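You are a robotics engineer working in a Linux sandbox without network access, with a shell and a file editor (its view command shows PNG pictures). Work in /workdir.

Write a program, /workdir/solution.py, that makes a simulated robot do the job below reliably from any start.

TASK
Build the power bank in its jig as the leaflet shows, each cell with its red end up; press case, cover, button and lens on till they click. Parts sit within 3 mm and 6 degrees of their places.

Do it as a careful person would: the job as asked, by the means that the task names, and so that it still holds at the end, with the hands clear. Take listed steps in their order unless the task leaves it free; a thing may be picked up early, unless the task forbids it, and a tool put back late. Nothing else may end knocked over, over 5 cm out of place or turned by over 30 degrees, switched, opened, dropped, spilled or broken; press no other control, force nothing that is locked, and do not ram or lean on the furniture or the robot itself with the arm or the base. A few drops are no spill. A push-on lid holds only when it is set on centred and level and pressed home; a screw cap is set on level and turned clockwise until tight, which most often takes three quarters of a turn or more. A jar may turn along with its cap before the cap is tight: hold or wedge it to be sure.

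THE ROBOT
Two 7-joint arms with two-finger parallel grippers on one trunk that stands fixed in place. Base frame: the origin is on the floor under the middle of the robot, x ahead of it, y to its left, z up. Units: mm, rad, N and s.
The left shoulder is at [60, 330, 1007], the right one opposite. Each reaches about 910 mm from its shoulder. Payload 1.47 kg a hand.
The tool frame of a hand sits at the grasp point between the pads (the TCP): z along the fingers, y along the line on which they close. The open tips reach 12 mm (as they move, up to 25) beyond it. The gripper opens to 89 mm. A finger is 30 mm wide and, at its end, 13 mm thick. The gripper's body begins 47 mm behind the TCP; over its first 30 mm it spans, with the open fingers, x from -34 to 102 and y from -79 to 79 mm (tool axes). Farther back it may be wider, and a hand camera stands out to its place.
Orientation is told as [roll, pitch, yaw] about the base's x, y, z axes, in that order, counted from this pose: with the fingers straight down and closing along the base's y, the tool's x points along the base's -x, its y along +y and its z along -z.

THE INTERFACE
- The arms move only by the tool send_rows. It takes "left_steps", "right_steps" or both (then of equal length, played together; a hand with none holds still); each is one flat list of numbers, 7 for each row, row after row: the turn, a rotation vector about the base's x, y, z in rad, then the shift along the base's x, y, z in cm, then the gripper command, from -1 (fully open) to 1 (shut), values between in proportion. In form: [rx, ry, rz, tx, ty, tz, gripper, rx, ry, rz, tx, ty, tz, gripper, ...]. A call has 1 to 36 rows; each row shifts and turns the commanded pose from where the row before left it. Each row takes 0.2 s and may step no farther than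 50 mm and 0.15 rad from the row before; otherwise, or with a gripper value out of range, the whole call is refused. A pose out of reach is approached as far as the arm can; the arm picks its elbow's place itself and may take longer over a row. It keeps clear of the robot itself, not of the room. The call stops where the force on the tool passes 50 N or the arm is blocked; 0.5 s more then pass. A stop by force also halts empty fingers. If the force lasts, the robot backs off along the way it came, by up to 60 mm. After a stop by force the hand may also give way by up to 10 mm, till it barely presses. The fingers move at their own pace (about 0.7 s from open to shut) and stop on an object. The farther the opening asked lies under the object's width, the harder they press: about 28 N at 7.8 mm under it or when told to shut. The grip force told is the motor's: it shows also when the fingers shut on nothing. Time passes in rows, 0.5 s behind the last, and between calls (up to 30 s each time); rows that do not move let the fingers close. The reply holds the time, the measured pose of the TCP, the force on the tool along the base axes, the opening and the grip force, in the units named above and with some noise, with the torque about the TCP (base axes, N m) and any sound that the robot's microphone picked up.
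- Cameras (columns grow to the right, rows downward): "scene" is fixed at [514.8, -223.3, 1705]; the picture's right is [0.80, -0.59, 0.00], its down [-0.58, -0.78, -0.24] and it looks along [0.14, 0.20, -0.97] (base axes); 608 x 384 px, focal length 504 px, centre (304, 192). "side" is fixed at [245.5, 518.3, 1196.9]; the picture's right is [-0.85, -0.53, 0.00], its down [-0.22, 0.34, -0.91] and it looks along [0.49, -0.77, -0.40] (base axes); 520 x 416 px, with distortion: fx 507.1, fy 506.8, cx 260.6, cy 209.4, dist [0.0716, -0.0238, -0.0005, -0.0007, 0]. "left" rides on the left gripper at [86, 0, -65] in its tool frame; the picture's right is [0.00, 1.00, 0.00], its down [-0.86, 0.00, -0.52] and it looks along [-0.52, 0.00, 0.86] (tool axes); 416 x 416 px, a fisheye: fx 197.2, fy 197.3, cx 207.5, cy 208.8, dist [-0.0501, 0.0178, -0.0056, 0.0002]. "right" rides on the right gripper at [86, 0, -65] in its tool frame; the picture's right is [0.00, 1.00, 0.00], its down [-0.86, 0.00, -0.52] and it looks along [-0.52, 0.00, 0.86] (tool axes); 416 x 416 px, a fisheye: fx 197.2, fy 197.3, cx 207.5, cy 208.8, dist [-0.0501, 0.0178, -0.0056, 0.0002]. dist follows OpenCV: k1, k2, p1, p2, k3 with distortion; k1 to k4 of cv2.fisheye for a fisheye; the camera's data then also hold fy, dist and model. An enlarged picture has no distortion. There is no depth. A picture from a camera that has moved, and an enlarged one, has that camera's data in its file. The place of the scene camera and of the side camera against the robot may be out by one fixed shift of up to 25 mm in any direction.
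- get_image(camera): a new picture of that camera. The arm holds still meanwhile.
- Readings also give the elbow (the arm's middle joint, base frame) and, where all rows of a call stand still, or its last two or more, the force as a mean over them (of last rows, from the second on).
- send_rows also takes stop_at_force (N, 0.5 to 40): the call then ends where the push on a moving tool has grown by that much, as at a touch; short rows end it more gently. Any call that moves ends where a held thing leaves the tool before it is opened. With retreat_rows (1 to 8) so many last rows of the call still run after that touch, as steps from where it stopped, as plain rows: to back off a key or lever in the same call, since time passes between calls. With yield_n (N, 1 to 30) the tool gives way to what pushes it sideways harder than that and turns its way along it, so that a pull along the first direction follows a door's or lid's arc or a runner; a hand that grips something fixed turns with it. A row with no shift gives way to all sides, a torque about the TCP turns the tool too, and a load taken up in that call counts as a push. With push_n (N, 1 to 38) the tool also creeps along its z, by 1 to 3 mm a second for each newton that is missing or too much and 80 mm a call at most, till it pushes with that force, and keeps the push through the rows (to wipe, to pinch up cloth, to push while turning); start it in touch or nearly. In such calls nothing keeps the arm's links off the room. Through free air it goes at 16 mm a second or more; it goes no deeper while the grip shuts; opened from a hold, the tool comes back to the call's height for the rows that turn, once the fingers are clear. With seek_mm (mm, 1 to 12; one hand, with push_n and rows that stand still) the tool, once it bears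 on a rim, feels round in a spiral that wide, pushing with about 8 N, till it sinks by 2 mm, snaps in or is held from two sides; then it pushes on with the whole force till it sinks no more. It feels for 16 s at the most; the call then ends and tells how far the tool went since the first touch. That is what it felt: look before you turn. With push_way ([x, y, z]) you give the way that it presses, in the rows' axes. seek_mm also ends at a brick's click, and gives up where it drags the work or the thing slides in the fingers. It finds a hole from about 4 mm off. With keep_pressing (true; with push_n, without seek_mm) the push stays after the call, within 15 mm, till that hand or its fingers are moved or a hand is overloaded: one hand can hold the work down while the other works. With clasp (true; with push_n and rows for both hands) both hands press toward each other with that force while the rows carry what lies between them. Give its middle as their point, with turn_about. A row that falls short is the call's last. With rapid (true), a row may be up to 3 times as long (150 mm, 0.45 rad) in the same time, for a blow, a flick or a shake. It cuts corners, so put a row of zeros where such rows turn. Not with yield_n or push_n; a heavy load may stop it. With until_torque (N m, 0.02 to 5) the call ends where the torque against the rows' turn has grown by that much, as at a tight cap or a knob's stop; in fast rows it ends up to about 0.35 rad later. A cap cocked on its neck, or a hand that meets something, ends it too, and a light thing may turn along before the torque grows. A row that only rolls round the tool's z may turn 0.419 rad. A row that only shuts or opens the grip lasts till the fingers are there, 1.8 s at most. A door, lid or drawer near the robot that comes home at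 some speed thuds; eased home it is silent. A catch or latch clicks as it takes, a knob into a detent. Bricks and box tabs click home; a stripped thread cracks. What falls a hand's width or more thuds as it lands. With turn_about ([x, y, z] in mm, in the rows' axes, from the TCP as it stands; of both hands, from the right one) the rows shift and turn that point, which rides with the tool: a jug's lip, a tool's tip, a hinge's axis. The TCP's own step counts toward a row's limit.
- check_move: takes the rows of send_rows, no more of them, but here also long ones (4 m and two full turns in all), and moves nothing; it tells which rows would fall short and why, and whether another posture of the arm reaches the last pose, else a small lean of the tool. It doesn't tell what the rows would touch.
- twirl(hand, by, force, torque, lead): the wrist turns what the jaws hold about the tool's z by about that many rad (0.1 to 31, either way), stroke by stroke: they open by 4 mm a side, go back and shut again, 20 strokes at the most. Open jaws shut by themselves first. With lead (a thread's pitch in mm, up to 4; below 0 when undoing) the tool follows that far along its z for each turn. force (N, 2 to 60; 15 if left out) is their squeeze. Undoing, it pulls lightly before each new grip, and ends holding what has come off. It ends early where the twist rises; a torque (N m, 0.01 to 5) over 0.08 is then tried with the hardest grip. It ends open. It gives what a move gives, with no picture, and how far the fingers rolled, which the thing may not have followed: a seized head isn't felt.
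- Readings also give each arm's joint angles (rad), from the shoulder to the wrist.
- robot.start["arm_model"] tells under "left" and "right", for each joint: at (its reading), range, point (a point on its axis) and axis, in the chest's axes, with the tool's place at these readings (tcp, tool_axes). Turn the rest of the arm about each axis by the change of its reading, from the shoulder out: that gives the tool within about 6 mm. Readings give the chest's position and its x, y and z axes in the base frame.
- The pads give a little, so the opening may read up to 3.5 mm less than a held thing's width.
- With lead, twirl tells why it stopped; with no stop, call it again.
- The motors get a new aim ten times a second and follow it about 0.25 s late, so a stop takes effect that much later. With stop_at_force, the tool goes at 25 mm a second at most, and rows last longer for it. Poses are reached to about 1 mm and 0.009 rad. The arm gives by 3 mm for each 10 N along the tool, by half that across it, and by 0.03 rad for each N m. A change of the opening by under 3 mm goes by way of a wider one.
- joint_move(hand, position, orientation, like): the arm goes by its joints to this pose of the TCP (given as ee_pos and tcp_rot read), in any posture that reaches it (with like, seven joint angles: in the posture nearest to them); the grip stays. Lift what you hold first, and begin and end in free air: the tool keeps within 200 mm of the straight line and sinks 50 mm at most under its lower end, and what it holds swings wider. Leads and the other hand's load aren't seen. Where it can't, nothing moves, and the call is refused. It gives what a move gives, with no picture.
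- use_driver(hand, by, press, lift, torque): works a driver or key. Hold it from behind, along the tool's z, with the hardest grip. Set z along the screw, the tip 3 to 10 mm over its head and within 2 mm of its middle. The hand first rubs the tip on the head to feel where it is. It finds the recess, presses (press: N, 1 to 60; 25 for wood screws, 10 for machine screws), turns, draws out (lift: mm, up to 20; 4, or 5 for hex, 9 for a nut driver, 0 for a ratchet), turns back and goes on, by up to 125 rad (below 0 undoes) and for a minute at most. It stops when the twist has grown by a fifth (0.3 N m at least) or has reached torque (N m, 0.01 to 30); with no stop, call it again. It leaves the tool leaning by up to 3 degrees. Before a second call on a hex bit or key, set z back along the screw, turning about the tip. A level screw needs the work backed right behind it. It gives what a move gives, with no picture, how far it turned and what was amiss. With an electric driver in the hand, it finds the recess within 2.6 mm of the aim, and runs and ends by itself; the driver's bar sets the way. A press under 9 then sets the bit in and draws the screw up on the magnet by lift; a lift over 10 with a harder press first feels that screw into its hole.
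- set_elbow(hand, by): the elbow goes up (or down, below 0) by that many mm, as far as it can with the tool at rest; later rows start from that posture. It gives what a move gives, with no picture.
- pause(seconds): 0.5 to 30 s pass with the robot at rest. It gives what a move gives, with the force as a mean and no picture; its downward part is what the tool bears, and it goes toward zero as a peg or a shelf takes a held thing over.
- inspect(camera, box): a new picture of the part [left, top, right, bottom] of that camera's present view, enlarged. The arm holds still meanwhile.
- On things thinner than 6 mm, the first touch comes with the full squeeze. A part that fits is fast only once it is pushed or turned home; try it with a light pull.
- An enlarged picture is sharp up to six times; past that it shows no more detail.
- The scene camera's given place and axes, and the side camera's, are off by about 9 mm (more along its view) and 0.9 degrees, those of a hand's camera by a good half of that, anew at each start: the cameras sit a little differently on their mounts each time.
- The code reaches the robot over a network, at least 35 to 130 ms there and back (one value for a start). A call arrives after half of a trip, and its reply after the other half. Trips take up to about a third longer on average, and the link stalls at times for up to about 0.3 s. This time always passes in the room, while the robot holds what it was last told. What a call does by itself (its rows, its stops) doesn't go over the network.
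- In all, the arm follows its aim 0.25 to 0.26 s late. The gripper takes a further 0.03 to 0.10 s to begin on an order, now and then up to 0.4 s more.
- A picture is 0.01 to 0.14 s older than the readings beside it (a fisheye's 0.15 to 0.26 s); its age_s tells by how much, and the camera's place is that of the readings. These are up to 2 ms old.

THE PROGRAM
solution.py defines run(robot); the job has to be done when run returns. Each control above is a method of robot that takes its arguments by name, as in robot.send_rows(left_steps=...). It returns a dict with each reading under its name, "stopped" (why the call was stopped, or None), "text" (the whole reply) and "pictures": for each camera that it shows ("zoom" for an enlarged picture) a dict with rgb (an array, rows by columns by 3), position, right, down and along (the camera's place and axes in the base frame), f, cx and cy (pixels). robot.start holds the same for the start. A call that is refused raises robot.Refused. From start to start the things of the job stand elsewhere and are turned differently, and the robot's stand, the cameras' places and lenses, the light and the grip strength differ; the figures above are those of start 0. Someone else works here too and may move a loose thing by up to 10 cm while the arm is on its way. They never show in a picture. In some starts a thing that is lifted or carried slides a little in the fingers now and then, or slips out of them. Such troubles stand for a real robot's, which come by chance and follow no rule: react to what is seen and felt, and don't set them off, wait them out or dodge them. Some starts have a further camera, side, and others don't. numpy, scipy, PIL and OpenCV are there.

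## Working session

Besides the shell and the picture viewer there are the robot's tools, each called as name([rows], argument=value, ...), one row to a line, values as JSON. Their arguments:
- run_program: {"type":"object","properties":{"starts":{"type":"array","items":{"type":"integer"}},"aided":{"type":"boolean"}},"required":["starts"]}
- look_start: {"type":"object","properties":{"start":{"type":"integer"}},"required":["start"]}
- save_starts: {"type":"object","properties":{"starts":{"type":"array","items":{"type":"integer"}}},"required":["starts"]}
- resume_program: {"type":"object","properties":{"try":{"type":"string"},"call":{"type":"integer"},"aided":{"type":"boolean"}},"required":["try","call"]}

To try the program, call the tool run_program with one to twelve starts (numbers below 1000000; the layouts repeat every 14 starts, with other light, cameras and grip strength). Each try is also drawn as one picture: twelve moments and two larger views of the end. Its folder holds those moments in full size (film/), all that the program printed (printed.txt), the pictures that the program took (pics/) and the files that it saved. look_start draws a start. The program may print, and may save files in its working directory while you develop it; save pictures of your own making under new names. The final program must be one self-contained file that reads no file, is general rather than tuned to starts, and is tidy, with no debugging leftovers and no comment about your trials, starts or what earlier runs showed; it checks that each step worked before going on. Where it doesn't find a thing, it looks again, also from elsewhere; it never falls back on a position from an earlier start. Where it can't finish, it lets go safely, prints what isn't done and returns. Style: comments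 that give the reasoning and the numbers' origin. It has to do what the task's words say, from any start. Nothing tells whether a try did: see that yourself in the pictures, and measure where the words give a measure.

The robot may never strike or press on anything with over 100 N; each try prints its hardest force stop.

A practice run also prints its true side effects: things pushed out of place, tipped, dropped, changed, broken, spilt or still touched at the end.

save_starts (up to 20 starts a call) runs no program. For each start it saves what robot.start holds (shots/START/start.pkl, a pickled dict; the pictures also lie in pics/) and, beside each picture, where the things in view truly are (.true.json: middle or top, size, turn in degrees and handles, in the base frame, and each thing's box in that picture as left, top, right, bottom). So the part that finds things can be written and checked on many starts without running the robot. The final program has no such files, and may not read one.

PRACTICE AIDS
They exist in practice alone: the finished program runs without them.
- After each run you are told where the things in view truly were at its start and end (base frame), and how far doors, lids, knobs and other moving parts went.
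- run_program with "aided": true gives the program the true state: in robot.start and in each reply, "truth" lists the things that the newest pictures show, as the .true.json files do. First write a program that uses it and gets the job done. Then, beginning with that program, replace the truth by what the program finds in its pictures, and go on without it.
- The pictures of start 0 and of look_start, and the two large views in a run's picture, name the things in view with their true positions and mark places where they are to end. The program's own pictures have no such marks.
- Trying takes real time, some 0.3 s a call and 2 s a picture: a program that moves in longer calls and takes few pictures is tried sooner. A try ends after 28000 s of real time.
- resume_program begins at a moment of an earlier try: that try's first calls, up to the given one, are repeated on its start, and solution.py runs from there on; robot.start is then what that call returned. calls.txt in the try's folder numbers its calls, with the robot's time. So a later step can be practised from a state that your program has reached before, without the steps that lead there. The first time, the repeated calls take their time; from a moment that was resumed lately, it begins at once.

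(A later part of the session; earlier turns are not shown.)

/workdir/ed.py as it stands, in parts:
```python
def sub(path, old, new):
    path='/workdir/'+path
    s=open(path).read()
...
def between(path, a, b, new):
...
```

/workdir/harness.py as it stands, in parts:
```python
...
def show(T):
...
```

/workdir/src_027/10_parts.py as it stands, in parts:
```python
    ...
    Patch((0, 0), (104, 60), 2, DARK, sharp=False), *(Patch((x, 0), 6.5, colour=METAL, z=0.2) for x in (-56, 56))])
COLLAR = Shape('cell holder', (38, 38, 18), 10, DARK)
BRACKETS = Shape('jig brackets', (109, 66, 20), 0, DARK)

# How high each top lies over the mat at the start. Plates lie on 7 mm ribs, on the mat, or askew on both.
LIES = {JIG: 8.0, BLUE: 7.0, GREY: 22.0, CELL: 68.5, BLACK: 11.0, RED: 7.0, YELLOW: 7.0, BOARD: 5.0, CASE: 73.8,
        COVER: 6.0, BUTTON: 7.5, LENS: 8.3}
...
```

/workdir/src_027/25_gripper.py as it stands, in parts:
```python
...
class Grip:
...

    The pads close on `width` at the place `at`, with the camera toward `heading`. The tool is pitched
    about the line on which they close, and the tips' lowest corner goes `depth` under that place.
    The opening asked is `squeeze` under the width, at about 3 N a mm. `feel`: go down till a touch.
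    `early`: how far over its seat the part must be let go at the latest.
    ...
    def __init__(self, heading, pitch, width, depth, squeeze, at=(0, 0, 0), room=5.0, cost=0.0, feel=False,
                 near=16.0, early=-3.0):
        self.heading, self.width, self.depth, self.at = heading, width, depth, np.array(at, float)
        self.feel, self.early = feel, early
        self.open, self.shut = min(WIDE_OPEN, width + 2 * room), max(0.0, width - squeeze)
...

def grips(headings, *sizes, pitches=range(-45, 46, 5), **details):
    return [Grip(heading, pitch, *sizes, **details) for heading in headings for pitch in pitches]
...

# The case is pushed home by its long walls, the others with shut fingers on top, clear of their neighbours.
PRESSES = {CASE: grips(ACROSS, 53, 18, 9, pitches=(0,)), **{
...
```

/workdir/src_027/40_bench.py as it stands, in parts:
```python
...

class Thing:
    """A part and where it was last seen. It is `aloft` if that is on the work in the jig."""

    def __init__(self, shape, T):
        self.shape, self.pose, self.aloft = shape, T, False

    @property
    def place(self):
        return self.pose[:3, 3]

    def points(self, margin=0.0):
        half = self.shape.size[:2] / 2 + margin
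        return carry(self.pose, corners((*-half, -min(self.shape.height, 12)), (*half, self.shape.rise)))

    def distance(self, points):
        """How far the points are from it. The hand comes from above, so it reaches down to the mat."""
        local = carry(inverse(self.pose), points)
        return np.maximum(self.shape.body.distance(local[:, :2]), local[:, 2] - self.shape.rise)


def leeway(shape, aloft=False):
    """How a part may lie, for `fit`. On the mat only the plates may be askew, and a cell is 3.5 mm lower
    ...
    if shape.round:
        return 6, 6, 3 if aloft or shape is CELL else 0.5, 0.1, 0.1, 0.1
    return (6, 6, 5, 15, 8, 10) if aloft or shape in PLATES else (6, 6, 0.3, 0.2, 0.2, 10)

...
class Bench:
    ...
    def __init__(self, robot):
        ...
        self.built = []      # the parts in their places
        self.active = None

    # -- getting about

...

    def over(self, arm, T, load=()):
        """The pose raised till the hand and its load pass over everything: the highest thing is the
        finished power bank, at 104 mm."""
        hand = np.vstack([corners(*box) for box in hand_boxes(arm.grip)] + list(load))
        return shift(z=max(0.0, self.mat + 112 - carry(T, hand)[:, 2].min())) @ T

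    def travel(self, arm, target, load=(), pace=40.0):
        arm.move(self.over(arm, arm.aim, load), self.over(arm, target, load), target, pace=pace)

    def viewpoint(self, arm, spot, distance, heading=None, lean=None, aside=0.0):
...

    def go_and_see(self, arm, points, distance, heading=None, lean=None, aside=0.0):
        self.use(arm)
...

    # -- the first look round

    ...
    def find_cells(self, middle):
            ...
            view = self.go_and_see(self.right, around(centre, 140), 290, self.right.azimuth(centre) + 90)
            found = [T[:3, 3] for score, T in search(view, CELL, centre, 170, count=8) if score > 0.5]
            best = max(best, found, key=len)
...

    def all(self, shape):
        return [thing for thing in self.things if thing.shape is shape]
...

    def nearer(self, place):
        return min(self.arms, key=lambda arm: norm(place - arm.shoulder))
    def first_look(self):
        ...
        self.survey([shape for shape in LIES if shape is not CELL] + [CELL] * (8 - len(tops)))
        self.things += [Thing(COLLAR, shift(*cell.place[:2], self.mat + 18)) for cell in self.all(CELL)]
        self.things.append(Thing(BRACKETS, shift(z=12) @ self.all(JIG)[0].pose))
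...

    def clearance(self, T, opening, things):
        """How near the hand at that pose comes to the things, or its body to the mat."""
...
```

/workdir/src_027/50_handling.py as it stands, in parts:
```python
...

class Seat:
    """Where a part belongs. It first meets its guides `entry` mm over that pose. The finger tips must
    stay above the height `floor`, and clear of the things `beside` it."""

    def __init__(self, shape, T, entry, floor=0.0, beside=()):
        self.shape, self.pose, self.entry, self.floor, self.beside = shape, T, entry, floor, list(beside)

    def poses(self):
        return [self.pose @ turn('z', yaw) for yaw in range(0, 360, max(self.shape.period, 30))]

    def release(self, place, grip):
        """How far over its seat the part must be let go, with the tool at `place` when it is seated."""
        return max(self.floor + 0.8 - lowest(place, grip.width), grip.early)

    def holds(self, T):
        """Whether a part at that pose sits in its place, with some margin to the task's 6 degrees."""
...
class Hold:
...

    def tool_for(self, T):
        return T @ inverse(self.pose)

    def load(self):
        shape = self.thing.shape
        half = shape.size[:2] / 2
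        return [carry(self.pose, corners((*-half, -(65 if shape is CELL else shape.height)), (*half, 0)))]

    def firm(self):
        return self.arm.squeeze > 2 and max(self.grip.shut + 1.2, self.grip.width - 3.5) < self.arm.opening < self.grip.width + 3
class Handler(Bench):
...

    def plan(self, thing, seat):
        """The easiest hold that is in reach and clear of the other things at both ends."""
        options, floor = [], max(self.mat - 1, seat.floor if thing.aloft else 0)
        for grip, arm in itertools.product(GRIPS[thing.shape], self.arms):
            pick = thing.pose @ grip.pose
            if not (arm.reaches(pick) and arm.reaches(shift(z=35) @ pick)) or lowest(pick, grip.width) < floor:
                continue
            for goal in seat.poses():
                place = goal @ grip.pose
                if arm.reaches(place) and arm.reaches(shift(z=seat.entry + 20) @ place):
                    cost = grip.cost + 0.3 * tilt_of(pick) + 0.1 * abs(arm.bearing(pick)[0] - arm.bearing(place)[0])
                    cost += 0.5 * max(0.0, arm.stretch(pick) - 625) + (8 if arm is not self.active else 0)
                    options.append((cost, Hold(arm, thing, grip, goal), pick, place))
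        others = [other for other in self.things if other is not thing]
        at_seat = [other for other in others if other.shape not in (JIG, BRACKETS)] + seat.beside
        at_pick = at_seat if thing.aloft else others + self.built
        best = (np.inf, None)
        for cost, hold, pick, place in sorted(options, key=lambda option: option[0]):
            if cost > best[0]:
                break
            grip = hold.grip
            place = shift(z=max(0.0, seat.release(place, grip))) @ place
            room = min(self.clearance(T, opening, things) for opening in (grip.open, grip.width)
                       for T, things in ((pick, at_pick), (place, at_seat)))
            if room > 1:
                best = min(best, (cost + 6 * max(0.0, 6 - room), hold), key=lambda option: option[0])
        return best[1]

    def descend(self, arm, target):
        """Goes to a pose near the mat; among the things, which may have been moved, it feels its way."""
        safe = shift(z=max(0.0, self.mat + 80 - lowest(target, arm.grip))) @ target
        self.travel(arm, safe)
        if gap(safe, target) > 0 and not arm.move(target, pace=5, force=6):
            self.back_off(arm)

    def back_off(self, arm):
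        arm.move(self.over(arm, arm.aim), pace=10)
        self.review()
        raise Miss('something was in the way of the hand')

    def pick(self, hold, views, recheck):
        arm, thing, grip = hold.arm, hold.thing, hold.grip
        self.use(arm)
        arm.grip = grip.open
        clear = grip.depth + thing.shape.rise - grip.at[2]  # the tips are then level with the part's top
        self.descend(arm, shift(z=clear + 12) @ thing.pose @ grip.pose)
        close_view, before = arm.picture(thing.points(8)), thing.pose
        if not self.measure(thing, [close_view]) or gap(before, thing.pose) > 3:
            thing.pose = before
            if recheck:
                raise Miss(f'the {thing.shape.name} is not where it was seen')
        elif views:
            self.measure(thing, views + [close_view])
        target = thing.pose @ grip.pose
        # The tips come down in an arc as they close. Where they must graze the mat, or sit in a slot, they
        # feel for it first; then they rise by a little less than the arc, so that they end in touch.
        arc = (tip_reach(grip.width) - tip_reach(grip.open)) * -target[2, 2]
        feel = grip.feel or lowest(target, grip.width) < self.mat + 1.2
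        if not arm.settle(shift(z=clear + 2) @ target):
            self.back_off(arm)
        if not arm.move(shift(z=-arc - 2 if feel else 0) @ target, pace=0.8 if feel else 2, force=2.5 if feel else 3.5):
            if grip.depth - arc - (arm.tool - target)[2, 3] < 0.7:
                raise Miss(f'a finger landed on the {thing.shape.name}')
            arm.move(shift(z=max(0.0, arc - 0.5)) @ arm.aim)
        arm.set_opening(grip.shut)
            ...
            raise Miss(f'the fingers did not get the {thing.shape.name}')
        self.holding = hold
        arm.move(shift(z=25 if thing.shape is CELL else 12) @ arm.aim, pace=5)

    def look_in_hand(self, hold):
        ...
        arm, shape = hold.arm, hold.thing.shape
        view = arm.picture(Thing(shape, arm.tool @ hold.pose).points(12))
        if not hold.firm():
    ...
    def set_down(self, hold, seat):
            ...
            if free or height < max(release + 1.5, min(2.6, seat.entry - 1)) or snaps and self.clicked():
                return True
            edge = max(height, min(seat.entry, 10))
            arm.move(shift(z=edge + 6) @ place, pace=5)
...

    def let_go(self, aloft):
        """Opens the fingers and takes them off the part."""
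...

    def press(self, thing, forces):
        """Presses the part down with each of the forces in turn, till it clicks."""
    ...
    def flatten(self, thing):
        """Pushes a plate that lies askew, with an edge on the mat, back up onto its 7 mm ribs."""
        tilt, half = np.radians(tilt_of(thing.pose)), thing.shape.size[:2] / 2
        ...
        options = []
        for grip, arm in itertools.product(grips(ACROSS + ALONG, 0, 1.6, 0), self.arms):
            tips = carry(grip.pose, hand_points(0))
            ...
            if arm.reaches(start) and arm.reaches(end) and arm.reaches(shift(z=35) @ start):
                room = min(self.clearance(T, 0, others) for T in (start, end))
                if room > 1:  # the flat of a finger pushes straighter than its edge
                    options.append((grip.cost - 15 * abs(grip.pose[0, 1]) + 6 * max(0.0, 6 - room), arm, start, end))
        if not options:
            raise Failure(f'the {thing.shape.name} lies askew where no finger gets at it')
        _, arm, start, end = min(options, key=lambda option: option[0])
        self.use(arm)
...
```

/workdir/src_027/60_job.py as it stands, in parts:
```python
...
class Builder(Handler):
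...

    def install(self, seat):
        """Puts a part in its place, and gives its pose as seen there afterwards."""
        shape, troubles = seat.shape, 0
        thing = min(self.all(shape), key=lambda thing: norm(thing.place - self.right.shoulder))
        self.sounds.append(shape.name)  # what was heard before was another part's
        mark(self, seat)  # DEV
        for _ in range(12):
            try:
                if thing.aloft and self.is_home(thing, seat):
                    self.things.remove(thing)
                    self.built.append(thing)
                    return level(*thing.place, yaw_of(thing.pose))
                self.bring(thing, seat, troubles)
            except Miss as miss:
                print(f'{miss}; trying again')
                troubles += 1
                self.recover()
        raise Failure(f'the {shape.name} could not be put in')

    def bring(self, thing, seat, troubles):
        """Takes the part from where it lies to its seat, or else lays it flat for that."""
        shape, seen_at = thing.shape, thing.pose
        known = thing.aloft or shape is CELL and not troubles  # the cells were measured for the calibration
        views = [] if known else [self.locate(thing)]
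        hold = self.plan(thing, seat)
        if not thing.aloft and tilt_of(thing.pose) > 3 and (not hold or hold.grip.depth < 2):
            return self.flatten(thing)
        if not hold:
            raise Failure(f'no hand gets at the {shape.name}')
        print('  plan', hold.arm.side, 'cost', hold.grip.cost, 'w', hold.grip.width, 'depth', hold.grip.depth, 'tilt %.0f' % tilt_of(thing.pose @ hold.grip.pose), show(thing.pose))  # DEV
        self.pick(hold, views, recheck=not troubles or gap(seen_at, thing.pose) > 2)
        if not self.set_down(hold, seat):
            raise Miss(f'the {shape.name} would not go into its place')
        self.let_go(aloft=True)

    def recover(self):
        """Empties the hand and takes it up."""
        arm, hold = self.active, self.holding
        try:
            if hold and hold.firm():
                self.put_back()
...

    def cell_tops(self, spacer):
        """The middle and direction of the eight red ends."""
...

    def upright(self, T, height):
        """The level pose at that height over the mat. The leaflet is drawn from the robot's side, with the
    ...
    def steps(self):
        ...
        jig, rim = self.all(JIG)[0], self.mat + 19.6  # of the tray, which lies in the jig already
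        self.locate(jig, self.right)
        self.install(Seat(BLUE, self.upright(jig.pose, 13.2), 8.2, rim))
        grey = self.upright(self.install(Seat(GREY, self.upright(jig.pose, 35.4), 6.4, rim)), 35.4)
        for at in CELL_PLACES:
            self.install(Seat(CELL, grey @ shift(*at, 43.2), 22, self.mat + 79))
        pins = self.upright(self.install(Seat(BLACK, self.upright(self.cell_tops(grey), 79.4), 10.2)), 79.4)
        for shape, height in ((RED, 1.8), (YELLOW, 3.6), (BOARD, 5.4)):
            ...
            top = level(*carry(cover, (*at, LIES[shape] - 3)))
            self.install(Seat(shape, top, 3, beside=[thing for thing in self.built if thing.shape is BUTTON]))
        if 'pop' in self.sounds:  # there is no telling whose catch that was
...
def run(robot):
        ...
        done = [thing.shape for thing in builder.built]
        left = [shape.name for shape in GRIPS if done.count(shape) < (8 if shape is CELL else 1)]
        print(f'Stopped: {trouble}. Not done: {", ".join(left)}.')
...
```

View /tmp/a.png

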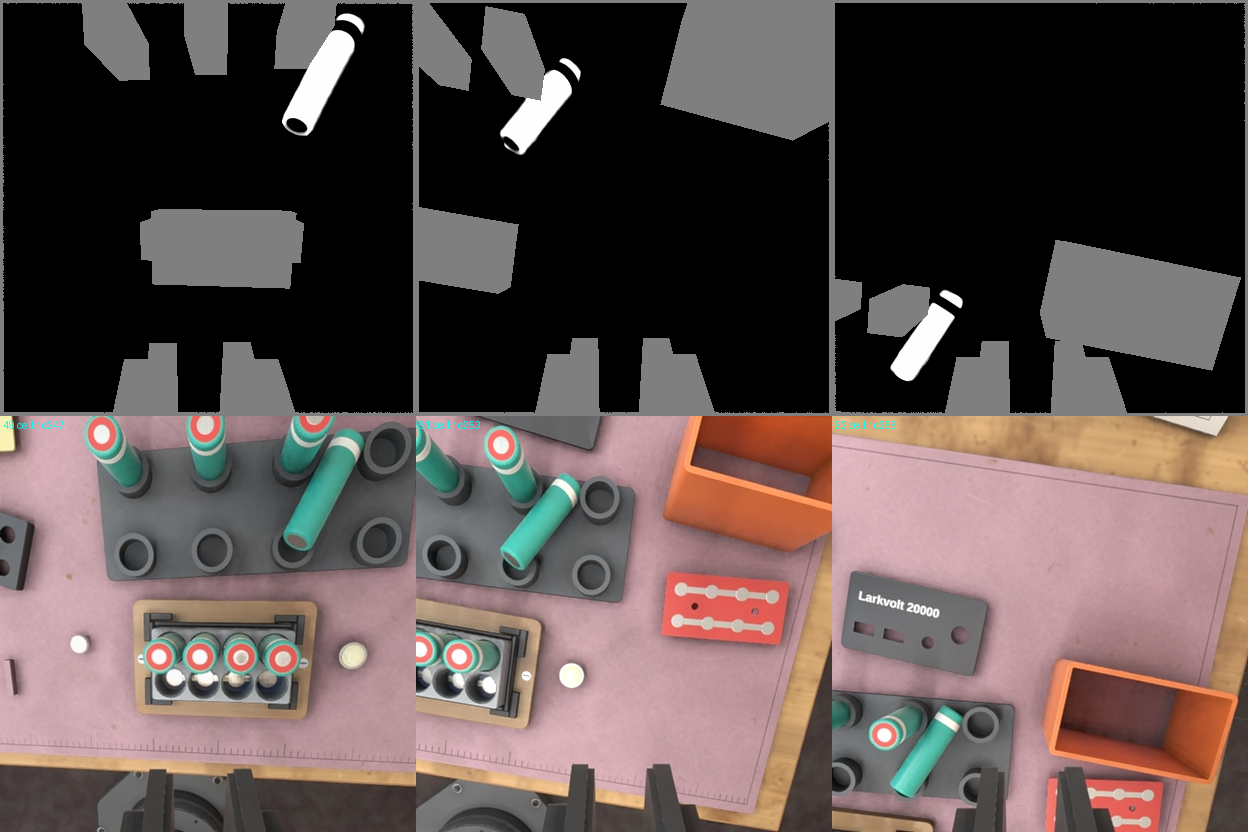

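```bash
cd /workdir && cat > e2.py <<'E'
from ed import *
P='src/10_parts.py'
sub(P,'''COLLAR = Shape('cell holder', (38, 38, 18), 10, DARK)
''','''COLLAR = Shape('cell holder', (29, 29, 18), None, DARK)
RACK = Shape('cell rack', (186, 86, 4), 5, DARK)
''')
sub(P,'''BRACKETS = Shape('jig brackets', (109, 66, 20), 0, DARK)
''','''BRACKETS = Shape('jig brackets', (109, 66, 20), 0, DARK)
# A cell that isn't upright. Its frame is in its middle, with x toward the red end.
ROD = Shape('cell', (65, 18.3, 9.15), 0, CELL.wall, period=360, rise=9.15)
''')

G='src/25_gripper.py'
sub(G,'''    The pads close on `width` at the place `at`, with the camera toward `heading`. The tool is pitched
    about the line on which they close, and the tips' lowest corner goes `depth` under that place.
''','''    The pads close on `width` at the place `at`, with the camera toward `heading`. The tool is pitched
    about the line on which they close, and the tips' lowest point goes `depth` under that place.
''')
sub(G,'''        self.heading, self.width, self.depth, self.at = heading, width, depth, np.array(at, float)
''','''        self.heading, self.pitch, self.width, self.depth, self.at = heading, pitch, width, depth, np.array(at, float)
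''')
between(G,'def grips(','# The case is pushed home','''def either_way(pitches):
    return sorted({sign * pitch for pitch in pitches for sign in (1, -1)})


def grips(headings, *sizes, pitches=range(0, 61, 5), **details):
    return [Grip(heading, pitch, *sizes, **details) for heading in headings for pitch in either_way(pitches)]


ACROSS, ALONG, ANY_WAY = (0, 180), (90, -90), range(0, 360, 30)
# The pads end 1.5 mm short of the tips, so upright fingers climb onto a thin part. Pitched, a pad's corner gets under its edge.
CORNERS = range(20, 61, 5)


def across(width, depth, squeeze, cost=0, **details):
    """Holds across a part: in its middle or, where that is hemmed in, toward an end."""
    return [grip for x in (0, -26, 26)
            for grip in grips(ACROSS, width, depth, squeeze, at=(x, 0, 0), cost=cost + abs(x), **details)]


def plate_grips(width, length=None):
    """A thin plate gets a light squeeze, as a hard one makes it spring out; and as deep a hold as it allows."""
    found = []
    for depth, cost in ((4.0, 0), (2.8, 10), (1.6, 25)):
        found += across(width, depth, 3.2, cost + 10, room=3.5, pitches=CORNERS)
        found += grips(ALONG, length, depth, 3.2, cost=cost, pitches=CORNERS) if length else []
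    return found


# Upright, the hand reaches 724 mm. Beyond that it must pitch outward, and so close along the far parts,
# which lie crosswise. Where a part is too long for that, it is held by something on it.
GRIPS = {
    BLUE: plate_grips(45),
    GREY: across(46, 10, 6),
    CELL: grips(ANY_WAY, 18.3, 9, 7, room=6, near=8, pitches=(0, 6, 12, 20, 30)),
    BLACK: across(46, 7, 6) + grips(ALONG, 46.5, 7.5, 5, at=(0, 0, 9), cost=50),  # by its pins
    RED: plate_grips(43, 86),
    YELLOW: plate_grips(43, 86),
    BOARD: grips(ALONG, 35, 5.2, 5, at=(-22.5, -10, 7.5), room=4, cost=-20) + plate_grips(43),  # by its ports
    CASE: across(53, 18, 8) + [grip for x in (-46.4, 46.4)  # by an end wall; the board stops the inner finger
                               for grip in grips(ALONG, 3.2, 13, 8, at=(x, 0, 0), cost=40, early=13)],
    COVER: across(53, 2.3, 4, room=3.5, pitches=CORNERS) + grips(  # by the outer slot and the other end
        ALONG, 73.6, 2.3, 3.2, at=(11.2, -10.3, 0), room=3.5, feel=True, pitches=(30, 35, 40, 45)),
    # The tips go down to the underside of their heads.
    BUTTON: grips(ANY_WAY, 12.8, 4.6, 7, room=3.5, near=3, pitches=(0, *range(15, 46, 5))),
    LENS: grips(ANY_WAY, 18, 5.4, 6, room=3.5, near=3, pitches=(0, *range(15, 46, 5))),
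    ROD: [grip for x in range(-22, 30, 10) for depth, cost in ((7, 0), (4, 20)) for grip in grips(
        ACROSS, 18.3, depth, 9, at=(x, 0, 0), room=3.5, cost=cost + abs(x) / 2, pitches=range(0, 81, 10))]}

''')

B='src/40_bench.py'
between(B,'class Thing:','    def points(','''class Thing:
    """A part of some `kind`, and where it was last seen. One that is `astray` has left its first place, and
    may lie at any height and slant; `shape` is then how it looks from above."""

    def __init__(self, shape, T):
        self.kind = self.shape = shape
        self.pose, self.astray, self.bad_grips = T, False, []

    @property
    def place(self):
        return self.pose[:3, 3]

    @property
    def block(self):
        """What it hides from a camera, its own top aside."""
        half = self.shape.size[:2] / 2
        return self.pose, np.r_[-half, -100], np.r_[half, -3]

''')
sub(B,'def leeway(shape, aloft=False):','def leeway(shape, astray=False):')
sub(B,'3 if aloft or shape is CELL','3 if astray or shape is CELL')
sub(B,'if aloft or shape in PLATES','if astray or shape in PLATES')
sub(B,'''        self.active = None

    # -- getting''','''        self.vacant = []     # flat places on the mat from which parts were taken
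        self.active = None

    # -- getting''')
between(B,'    def over(','    def travel(','''    def over(self, arm, T, load=()):
        """The pose raised till the hand and its load pass over everything. A load goes no higher than that;
        the empty hand stays above the 104 mm of the finished power bank, whatever has been found so far."""
        hand = np.vstack([corners(*box) for box in hand_boxes(arm.grip)] + list(load))
        tops = [thing.points()[:, 2].max() for thing in self.things + self.built]
        height = max(tops + [self.mat + (0 if load else 104)]) + 10
        return shift(z=max(0.0, height - carry(T, hand)[:, 2].min())) @ T

''')
between(B,'    def go_and_see(','    # -- the first look round','''    def blocks(self):
        return [thing.block for thing in self.things + self.built if thing.place[2] > self.mat + 30 and thing.shape is not ROD]

    def picture(self, arm, points):
        view = arm.picture(points)
        view.blocks += self.blocks()
        return view

    def go_and_see(self, arm, points, distance, heading=None, lean=None, aside=0.0):
        self.use(arm)
        self.travel(arm, self.viewpoint(arm, np.mean(points, axis=0), distance, heading, lean, aside))
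        return self.picture(arm, points)

    def all_round(self, arm, points, distance):
        """Pictures from three sides, which together tell heights."""
        azimuth = arm.azimuth(np.mean(points, axis=0))
        way = 1 if arm.heading() < azimuth else -1
        return [self.go_and_see(arm, points, distance, azimuth + way * twist) for twist in (-110, 0, 110)]

''')
sub(B,'search(view, CELL, centre, 170, count=8)','search([view], CELL, shift(*centre), 170, count=8)')
between(B,'    def all(self','    def nearer(','''    def all(self, kind):
        return [thing for thing in self.things if thing.kind is kind]

    def on_mat(self, shape, place):
        """The plane of the shape's top when it lies at that place."""
        return shift(*place[:2], self.mat + LIES[shape])

    def scan(self, view, shapes, centre, reach):
        """Looks for each of the shapes in one picture and adds what it finds to the things. Parts are
        alike in size, so the best matches get their places first. Gives the shapes not found."""
        found = []
        for shape in dict.fromkeys(shapes):
            for score, T in search([view], shape, self.on_mat(shape, centre), reach, count=12 if shape is CELL else 4):
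                exact, quality = fit([view], shape, T, leeway(shape))
                if score > 0.42 and quality > 0.52 and score + 0.4 * quality > 0.72:
                    found.append((score + 0.4 * quality, Thing(shape, exact)))
        missing = list(shapes)
        for _, thing in sorted(found, key=lambda item: -item[0]):
            taken = any(other.kind in LIES and other.distance(thing.place[None] * (1, 1, 0)) < 4 for other in self.things)
            if thing.kind in missing and not taken:
                self.things.append(thing)
                missing.remove(thing.kind)
        return missing

    def overviews(self):
        """Pictures of the whole mat, and then of its quarters from two sides, with the middle and reach of each."""
        quarters = [(self.middle + (x, y, 0), 130, 280, twist) for twist in (0, 100)
                    for x, y in ((-75, -120), (75, -120), (75, 120), (-75, 120))]
        for centre, reach, distance, twist in [(self.middle, 230, 390, 0)] + quarters:
            centre = np.r_[centre[:2], self.mat]
            arm = self.nearer(centre) if reach < 200 else self.right
            yield self.go_and_see(arm, around(centre, reach), distance, arm.azimuth(centre) + twist), centre, reach

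    def survey(self, shapes):
        for view, centre, reach in self.overviews():
            shapes = self.scan(view, shapes, centre, reach)
            if not shapes:
                return
        raise Failure('not found: ' + ', '.join(shape.name for shape in shapes))

''')
between(B,"        self.things += [Thing(COLLAR",'    def clearance(','''        tops = np.array([cell.place[:2] for cell in self.all(CELL)], np.float32)
        middle, (length, width), yaw = cv2.minAreaRect(tops)
        self.things += [Thing(COLLAR, shift(*top, self.mat + 18)) for top in tops]
        self.things.append(Thing(RACK, level(*middle, self.mat + 4, yaw + 90 * (width > length))))
        self.things.append(Thing(BRACKETS, shift(z=12) @ self.all(JIG)[0].pose))

    # -- close looks

    def matches(self, views, thing, shape, plane, reach, yaws=None):
        """Like `search`, but without the matches that are other known parts."""
        others = [other.place[:2] for other in self.things + self.built if other is not thing and other.kind in LIES
                  and other.kind.round == shape.round and other.place[2] > plane[2, 3] - 40]
        return [(score, T) for score, T in search(views, shape, plane, reach, yaws, count=4)
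                if thing.kind in LIES and all(norm(T[:2, 3] - other) > 9 for other in others)]

    def measure(self, thing, views, reach=0.0):
        """Takes the thing's pose from the pictures, if they show it within `reach` of where it was."""
        shape = thing.shape
        guess = start = thing.pose
        if not thing.astray:
            guess = self.on_mat(shape, thing.place) @ turn('z', yaw_of(thing.pose))
        if reach:
            found = self.matches(views, thing, shape, guess, reach, (0,) if shape.round else np.arange(-15, 16, 7.5))
            if not found or found[0][0] < 0.35:
                return False
            guess = start = found[0][1]
        exact, quality = fit(views, shape, guess, leeway(shape, thing.astray), start=start)
        if quality > 0.5:
            thing.pose = exact
        return quality > 0.5

    def locate(self, thing):
        """Measures a part from above; if it has gone, finds it again. Gives the pictures."""
        arm = self.nearer(thing.place)
        azimuth = arm.azimuth(thing.place)
        for heading in () if thing.astray else (None, azimuth + 70 * np.sign(azimuth - arm.heading())):
            view = self.go_and_see(arm, thing.points(14), 170, heading)
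            if self.measure(thing, [view], reach=12):
                return [view]
        thing.astray = True
        self.things.remove(thing)
        try:
            tried = []
            for spot in itertools.chain([thing.place], self.glimpses(thing)):
                if all(norm(spot[:2] - other[:2]) > 20 for other in tried):
                    tried.append(spot)
                    views = self.all_round(self.nearer(spot), around(spot + (0, 0, 15), 80, 15), 190)
                    if self.examine(thing, views, spot):
                        return views
        finally:
            self.things.append(thing)
        raise Failure(f'the {thing.kind.name} was not found')

    def glimpses(self, thing):
        """Places on the mat where the pictures show something like the part."""
        for view, centre, reach in self.overviews():
            if thing.kind is CELL:
                labels, _ = ndimage.label(ndimage.binary_opening(teal_map(view, self.mat) > 0, iterations=2))
                areas = np.bincount(labels.ravel()) * (gap(view.camera, shift(*centre)) / view.f) ** 2
                for label in np.argsort(-areas)[1:3]:
                    spot = view.on_plane(np.argwhere(labels == label).mean(0)[::-1], self.mat + 25)[0]
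                    if areas[label] > 80 and abs(spot - centre).max() < reach + 30:
                        yield spot
            else:
                found = self.matches([view], thing, thing.kind, self.on_mat(thing.kind, centre), reach)
                yield from (T[:3, 3] for score, T in found[:2] if score > 0.25)

    def examine(self, thing, views, spot):
        """Takes the pose of a part that lies within 35 mm of the spot, sideways or above it, from the pictures."""
        shape, heights, reach = thing.kind, range(-6, 37, 6), 35
        if shape is CELL:
            score, middle, way = find_cell(views, np.r_[spot[:2], self.mat])
            print('  rod %.2f' % score, middle - (0, 0, self.mat), way)  # DEV
            if score > 0.35 and way[2] < 0.985:
                side = unit(np.cross((0, 0, 1), way))
                thing.shape, thing.pose = ROD, pose(middle, np.c_[way, side, np.cross(way, side)])
                return True
            # Among others of its kind, an upright cell may show nothing but its top.
            spot, heights = np.r_[spot[:2], self.mat], (65, 68.5, 72, 78.6, 84, 92, 100)
        found = [match for z in heights if spot[2] + z > self.mat
                 for match in self.matches(views, thing, shape, shift(*spot + (0, 0, z)), reach)[:1]]
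        score, T = max(found, key=lambda match: match[0], default=(0, None))
        if score < 0.2:
            return False
        if not shape.round:
            score, T = climb(views, shape, score, T)
        T, quality = fit(views, shape, T, leeway(shape, True))
        print('  examine %.2f %.2f' % (score, quality), show(T), 'views', [view.id for view in views])  # DEV
        if quality < 0.5 or score + 0.4 * quality < 0.62:
            return False
        thing.shape, thing.pose = shape, T
        return True

    def review(self):
        """Looks at all the loose parts again."""
        for thing in [thing for thing in self.things if thing.kind in GRIPS and not thing.astray]:
            self.locate(thing)

''')

H='src/50_handling.py'
between(H,'class Seat:','    def release(','''class Seat:
    """Where a part belongs. It first meets its guides `entry` mm over that pose. The finger tips must
    stay above the height `floor`, and clear of the things `beside` it."""

    on_work = True

    def __init__(self, shape, T, entry, floor=0.0, beside=()):
        self.shape, self.pose, self.entry, self.floor, self.beside = shape, T, entry, floor, list(beside)
        self.poses = [T @ turn('z', yaw) for yaw in range(0, 360, max(shape.period, 30))]

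    def bears(self, thing):
        """Whether the part lies on the work, in or near its place."""
        return self.on_work and norm(thing.place[:2] - self.pose[:2, 3]) < 15 and thing.place[2] > self.pose[2, 3] - 3

''')
between(H,'    def holds(','    def tool_for(','''    def holds(self, thing):
        """Whether the part sits in its place, with some margin to the task's 6 degrees."""
        twist = 0.0 if self.shape.round else wrap(yaw_of(thing.pose) - yaw_of(self.pose), self.shape.period)
        return thing.shape is self.shape and gap(thing.pose, self.pose) < 3 and np.hypot(twist, tilt_of(thing.pose)) < 4


class Rest(Seat):
    """Poses on the mat, in any of which a part may be laid down for a new hold."""

    on_work = False

    def __init__(self, poses, mat):
        self.poses, self.entry, self.floor = poses, 0.0, mat - 0.8


class Hold:
    """A part in a hand, or about to be, on its way from `start` to `goal`. `pose` is the part's in the tool's frame."""

    def __init__(self, arm, thing, grip, start, goal):
        self.arm, self.thing, self.grip, self.start, self.goal = arm, thing, grip, start, goal
        self.pose = inverse(grip.pose)

''')
between(H,'    def load(self','    def firm(','''    def load(self):
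        shape = self.thing.shape
        half = shape.size[:2] / 2
        return [carry(self.pose, corners((*-half, -(65 if shape is CELL else shape.height)), (*half, shape.rise)))]

''')
between(H,'    def plan(','    def descend(','''    def plan(self, thing, seat):
        """The easiest hold that is in reach and clear of the other things at both ends."""
        others = [other for other in self.things if other.kind is not thing.kind or gap(other.pose, thing.pose) > 1]
        at_pick = at_seat = others + self.built
        floor = self.mat - 1
        if seat.on_work:
            at_seat = [other for other in others if other.kind not in (JIG, BRACKETS)] + seat.beside
            if seat.bears(thing):
                at_pick, floor = at_seat, seat.floor - 1
        # The things are taken as plain blocks, larger than they are. For a part that has fallen among
        # them, the fingers may try what seems a little too tight: they feel their way.
        tightest = -7 if thing.astray else 1
        starts = [thing.pose @ turn('x', roll) for roll in either_way((0, 20, 45, 70, 90) if thing.shape is ROD else (0,))]
        picks = []
        for grip, start in itertools.product(GRIPS[thing.shape], starts):
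            pick = start @ grip.pose
            if pick[2, 2] < -0.45 and lowest(pick, grip.width) >= floor:
                alike = sum(gap(bad.pose, grip.pose) < 12 and bad.heading == grip.heading for bad in thing.bad_grips)
                picks += [(grip.cost + 0.3 * tilt_of(pick) + 40 * alike + 0.5 * max(0.0, arm.stretch(pick) - 625)
                           + 8 * (arm is not self.active), arm, grip, start, pick) for arm in self.arms]
        best = (np.inf, None)
        for cost, arm, grip, start, pick in sorted(picks, key=lambda option: option[0]):
            if cost > best[0]:
                break
            places = [(goal, goal @ grip.pose) for goal in seat.poses if (goal @ grip.pose)[2, 2] < -0.3]
            if not (places and arm.reaches(pick) and arm.reaches(shift(z=35) @ pick)):
                continue
            room = self.clearance(pick, grip, at_pick)
            cost += 6 * max(0.0, 6 - room) + 25 * self.hidden(thing, arm, shift(z=grip.depth + 12) @ pick)
            if room < tightest or cost > best[0]:
                continue
            heading = arm.bearing(pick)[0]
            for goal, place in places:
                total = cost + 0.1 * abs(heading - arm.bearing(place)[0])
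                if total < best[0] and arm.reaches(place) and arm.reaches(shift(z=seat.entry + 20) @ place):
                    room = self.clearance(shift(z=max(0.0, seat.release(place, grip))) @ place, grip, at_seat)
                    total += 6 * max(0.0, 6 - room)
                    if room > 1 and total < best[0]:
                        best = (total, Hold(arm, thing, grip, start, goal))
        return best[1]

    def hidden(self, thing, arm, T):
        """Whether other things hide much of the part from the hand's camera, with the tool at that pose."""
        return in_sight((T @ arm.mount)[:3, 3], carry(thing.pose, thing.shape.points[::5]), self.blocks()).mean() < 0.6

''')
between(H,'    def pick(','        # The tips come down in an arc','''    def pick(self, hold, views, recheck):
        arm, thing, grip = hold.arm, hold.thing, hold.grip
        self.use(arm)
        arm.grip, thing.pose = grip.open, hold.start
        # With the tool this far over its goal, the tips are level with the part's top.
        clear = grip.depth + thing.shape.rise - grip.at[2] + 25 * np.sin(np.radians(tilt_of(thing.pose))) * thing.astray
        self.descend(arm, shift(z=clear + 12) @ thing.pose @ grip.pose)
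        if thing.shape is not ROD and not self.hidden(thing, arm, arm.tool):
            close_view = self.picture(arm, thing.points(8))
            if not self.measure(thing, [close_view]) or gap(hold.start, thing.pose) > 3:
                thing.pose = hold.start
                if recheck:
                    raise Miss(f'the {thing.shape.name} is not where it was seen')
            elif views:
                self.measure(thing, views + [close_view])
        target = thing.pose @ grip.pose
        thing.bad_grips.append(grip)  # till it has proved good
''')
sub(H,'''        if not arm.settle(shift(z=clear + 2) @ target):
            self.back_off(arm)
''','''        if not arm.settle(shift(z=clear + 2) @ target):
            raise Miss('something was in the way of the hand')
''')
sub(H,'''            if grip.depth - arc - (arm.tool - target)[2, 3] < 0.7:
                raise Miss(f'a finger landed on the {thing.shape.name}')
''','''            if grip.depth - arc - (arm.tool - target)[2, 3] < (0.7 if grip.depth > 2 else -0.5):
                raise Miss(f'a finger landed before it got round the {thing.shape.name}')
''')
sub(H,'''        self.holding = hold
        arm.move(shift(z=25''','''        self.holding, thing.bad_grips = hold, []
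        if thing.kind in (GREY, BLACK, CASE) and not thing.astray:
            self.vacant.append(thing.place[:2])
        arm.move(shift(z=25''')
between(H,'    def descend(','    def pick(','''    def descend(self, arm, target):
        """Goes to a pose near the mat; among the things, which may have been moved, it feels its way."""
        safe = shift(z=max(0.0, self.mat + 80 - lowest(target, arm.grip))) @ target
        self.travel(arm, safe)
        if gap(safe, target) > 0 and not arm.move(target, pace=5, force=6):
            arm.move(self.over(arm, arm.aim), pace=10)
            self.review()
            raise Miss('something was in the way of the hand')

''')
sub(H,'view = arm.picture(Thing(shape, arm.tool @ hold.pose).points(12))','view = self.picture(arm, Thing(shape, arm.tool @ hold.pose).points(12))')
between(H,'    def let_go(','    def press(','''    def let_go(self):
        """Opens the fingers and takes them off the part."""
        hold, self.holding = self.holding, None
        arm, thing = hold.arm, hold.thing
        thing.pose, thing.astray = arm.tool @ hold.pose, True
        arm.set_opening(hold.grip.open)
        arm.move(shift(z=hold.grip.depth + 12) @ arm.aim, pace=5)

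    def lay_down(self, hold, T):
        """Lowers the part at that pose till it bears on something, and lets go."""
        self.travel(hold.arm, shift(z=18) @ hold.tool_for(T), hold.load(), pace=30)
        if not hold.firm():
            raise Miss(f'the {hold.thing.shape.name} slipped out of the fingers')
        hold.arm.move(shift(z=-10) @ hold.tool_for(T), pace=1.5, force=2.5)
        self.let_go()

    def rests(self, thing, height, attitude=np.eye(4)):
        """Poses for the part at the places from which others were taken, or else at its own."""
        others = [other for other in self.things + self.built if other is not thing]
        half = thing.shape.size[:2] / 2
        outline = np.c_[grid(*half + 3, 4).reshape(-1, 2), np.zeros(grid(*half + 3, 4).size // 2)]
        poses = [level(*place, self.mat + height, yaw) @ attitude
                 for place in self.vacant or [thing.first[:2]] for yaw in range(0, 360, 30)]
        return [T for T in poses if all(other.distance(carry(T, outline) * (1, 1, 0)).min() > 0 for other in others)]

''')
sub(H,'''                room = min(self.clearance(T, 0, others) for T in (start, end))''','''                room = min(self.clearance(T, grip, others) for T in (start, end))''')
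sub(H,'grips(ACROSS + ALONG, 0, 1.6, 0)','grips(ACROSS + ALONG, 0, 1.6, 0, room=0)')
between(B,'    def clearance(',None,'''    def clearance(self, T, grip, things):
        """How near the hand at that pose comes to the things, or its body to the mat, open or shut."""
        hand = np.vstack([hand_points(round(grip.open)), hand_points(round(grip.width))])
        points = carry(T, hand)
        body = points[hand[:, 2] < -20, 2].min() - self.mat - 8
        points = points[points[:, 2] < self.mat + 115]
        return min([body if body > 1 else -np.inf] + [thing.distance(points).min() for thing in things if len(points)])
''')
sub(B,'''        self.pose, self.astray, self.bad_grips = T, False, []''','''        self.pose, self.first, self.astray, self.bad_grips = T, T[:3, 3], False, []''')

J='src/60_job.py'
between(J,'    def install(','    def cell_tops(','''    def install(self, seat):
        """Puts a part in its place, and gives its pose as seen there afterwards."""
        thing = min(self.all(seat.shape), key=lambda thing: norm(thing.place - self.right.shoulder))
        self.sounds.append(seat.shape.name)  # what was heard before was another part's
        mark(self, seat)  # DEV
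        missed = False
        for _ in range(14):
            try:
                seen_at = thing.pose
                # The cells were measured for the calibration.
                views = self.locate(thing) if thing.shape is not CELL or thing.astray or missed else []
                if thing.astray and thing.shape is CELL and thing.place[2] > self.mat + 75 and self.in_spacer(thing):
                    return self.done(thing)
                # If a part that a close look missed is seen in the same place again, it was the look that failed.
                there = seat.holds(thing) or self.bring(thing, seat, views, not missed or gap(seen_at, thing.pose) > 2)
                if there and self.pressed_home(thing, seat):
                    return self.done(thing)
            except Miss as miss:
                print(f'{miss}; trying again')
                missed = True
                self.recover(seat)
        raise Failure(f'the {seat.shape.name} could not be put in')

    def done(self, thing):
        self.things.remove(thing)
        self.built.append(thing)
        return level(*thing.place, yaw_of(thing.pose))

    def in_spacer(self, cell):
        """Whether the cell stands in any of the spacer's holes; they are all alike."""
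        return any(gap(cell.pose, hole) < 3 for hole in self.holes)

    def bring(self, thing, seat, views, recheck):
        """Takes the part to its seat and tells whether it sits there. If it doesn't lie right for that,
        it is only laid better."""
        goal = seat
        if thing.shape is ROD:
            goal = Rest(self.rests(thing, 32.5, turn('y', -90)), self.mat)
        hold = self.plan(thing, goal)
        if thing.kind in PLATES and not thing.astray and tilt_of(thing.pose) > 3 and not hold and self.flatten(thing):
            return False
        if not hold:  # by way of a place from which it can be taken on
            stops = self.rests(thing, thing.shape.height if thing.shape.height else LIES[thing.shape])
            goal = Rest([T for T in stops if self.plan(thing, goal, T)], self.mat)
            hold = self.plan(thing, goal)
        if not hold:
            raise Failure(f'no hand gets at the {thing.kind.name}')
        print('  plan', type(goal).__name__, hold.arm.side, 'cost', hold.grip.cost, 'w', hold.grip.width, 'depth', hold.grip.depth, 'pitch', hold.grip.pitch, 'at', hold.grip.at, 'tilt %.0f' % tilt_of(hold.start @ hold.grip.pose), show(hold.start), '->', show(hold.goal))  # DEV
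        self.pick(hold, views, recheck)
        if goal is not seat:
            self.lay_down(hold, hold.goal)
            return False
        if not self.set_down(hold, seat):
            raise Miss(f'the {thing.kind.name} would not go into its place')
        self.let_go()
        return self.sits(thing, seat)

    def recover(self, seat=None):
        """Empties the hand and takes it up. A part that it still holds goes back to where it came from."""
        arm, hold = self.active, self.holding
        try:
            if hold and hold.firm():
                hold.goal = hold.start
                if hold.thing.shape is CELL and self.set_down(hold, Seat(CELL, hold.start, 14)):  # into its holder
                    self.let_go()
                else:
                    self.lay_down(hold, hold.start)
        except Miss:
            if hold.firm():  # then it goes straight down on whatever is there
                arm.move(shift(z=self.mat - arm.aim[2, 3]) @ arm.aim, pace=4, force=3.5)
        if self.holding:  # it is sought first on the work, if the hand has got that far, or else where it was
            self.holding, hold.thing.astray = None, True
            if seat and norm((arm.tool - seat.pose)[:2, 3]) < 70:
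                hold.thing.pose = seat.pose
        arm.set_opening(min(WIDE_OPEN, max(arm.grip, arm.opening + 5)))
        arm.move(self.over(arm, arm.aim), pace=15)

    def pressed_home(self, thing, seat):
        """Whether a part with catches has clicked; it is pressed if need be."""
        if thing.shape not in PRESSES or self.clicked():
            return True
        self.press(thing, (7, 13, 20, 30))
        return self.sits(thing, seat) and self.clicked()

    def sits(self, thing, seat):
        """Looks whether the part is in its place."""
        arm, shape, left_at = self.active, thing.shape, thing.pose
        thing.pose = goal = min(seat.poses, key=lambda T: abs(wrap(yaw_of(T) - yaw_of(left_at))))
        close = shape is CELL and gap(arm.tool, goal) < 60  # from over a cell's place the camera sees it well
        view = self.picture(arm, thing.points(14)) if close else self.go_and_see(arm, thing.points(12), 150)
        found = self.measure(thing, [view], reach=4 if shape.round else 0)
        off = six_of(inverse(goal) @ thing.pose); print('  check', found, off[:3], np.degrees(off[3:]), 'z over mat %.1f' % (thing.place[2] - self.mat))  # DEV
        if not (found and seat.holds(thing)):
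            thing.pose = goal
            return False
        # At its known height the picture tells its place more exactly.
        rest = level(*thing.place[:2], goal[2, 3], yaw_of(thing.pose))
        thing.pose = fit([view], shape, rest, (3, 3, 0.2, 0.3, 0.3, 0.1 if shape.round else 4))[0]
        print('   at', show(thing.pose), (thing.pose - goal)[:3, 3])  # DEV
        return True

''')
between(J,'    def cell_tops(','    def upright(','''    def fill(self, spacer):
        """Stands the cells in the spacer. Gives the middle and direction of their red ends."""
        self.holes = [spacer @ shift(*at, 43.2) for at in CELL_PLACES]
        while free := [hole for hole in self.holes if all(gap(hole, thing.pose) > 5 for thing in self.built)]:
            self.install(Seat(CELL, free[0], 22, self.mat + 79))
        views = self.all_round(self.active, np.vstack([around(T[:3, 3], 16) for T in self.holes]), 150)
        cells = [min(self.built, key=lambda thing: gap(hole, thing.pose)) for hole in self.holes]
        for cell, hole in zip(cells, self.holes):
            if not self.measure(cell, views, reach=4) or gap(cell.pose, hole) > 3.5:
                raise Failure('a cell does not stand in its place')
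        tops = np.array([cell.place for cell in cells])
        along = np.array(CELL_PLACES)[:, 0] @ tops
        return level(*tops.mean(0), np.degrees(np.arctan2(along[1], along[0])))

''')
sub(J,'''        for at in CELL_PLACES:
            self.install(Seat(CELL, grey @ shift(*at, 43.2), 22, self.mat + 79))
''','')
sub(J,'self.cell_tops(grey)','self.fill(grey)')
sub(J,'self.locate(jig, self.right)','self.locate(jig)')
sub(J,'Seat(shape, top, 3, beside=[thing for thing in self.built if thing.shape is BUTTON])','Seat(shape, top, 3, cover[2, 3] - 1.6, [thing for thing in self.built if thing.kind is BUTTON])')
sub(J,'''        left = [shape.name for shape in GRIPS if done.count(shape) < (8 if shape is CELL else 1)]''','''        left = [shape.name for shape in GRIPS if shape in LIES and done.count(shape) < (8 if shape is CELL else 1)]''')
sub(H,'''    def plan(self, thing, seat):
        """The easiest hold that is in reach and clear of the other things at both ends."""
        others = [other for other in self.things if other.kind is not thing.kind or gap(other.pose, thing.pose) > 1]
''','''    def plan(self, thing, seat, start=None):
        """The easiest hold that is in reach and clear of the other things at both ends. With `start`, as if
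        the part lay there."""
        others = [other for other in self.things if other is not thing]
        if start is not None:
            thing = Thing(thing.shape, start)
''')
sub(H,'''        if not options:
            raise Failure(f'the {thing.shape.name} lies askew where no finger gets at it')
''','''        if not options:
            return False
''')
sub(H,'''"""Pushes a plate that lies askew, with an edge on the mat, back up onto its 7 mm ribs."""''','''"""Pushes a plate that lies askew, with an edge on the mat, back up onto its 7 mm ribs, if a finger gets at it."""''')
open('/workdir/'+H,'a').write('        return True\n')
E
python3 e2.py && ./build.sh dev && python3 -m pyflakes lib.py 2>&1 | head; wc -l lib.py
```

```text
python3.13: No module named pyflakes
1569 lib.py
```

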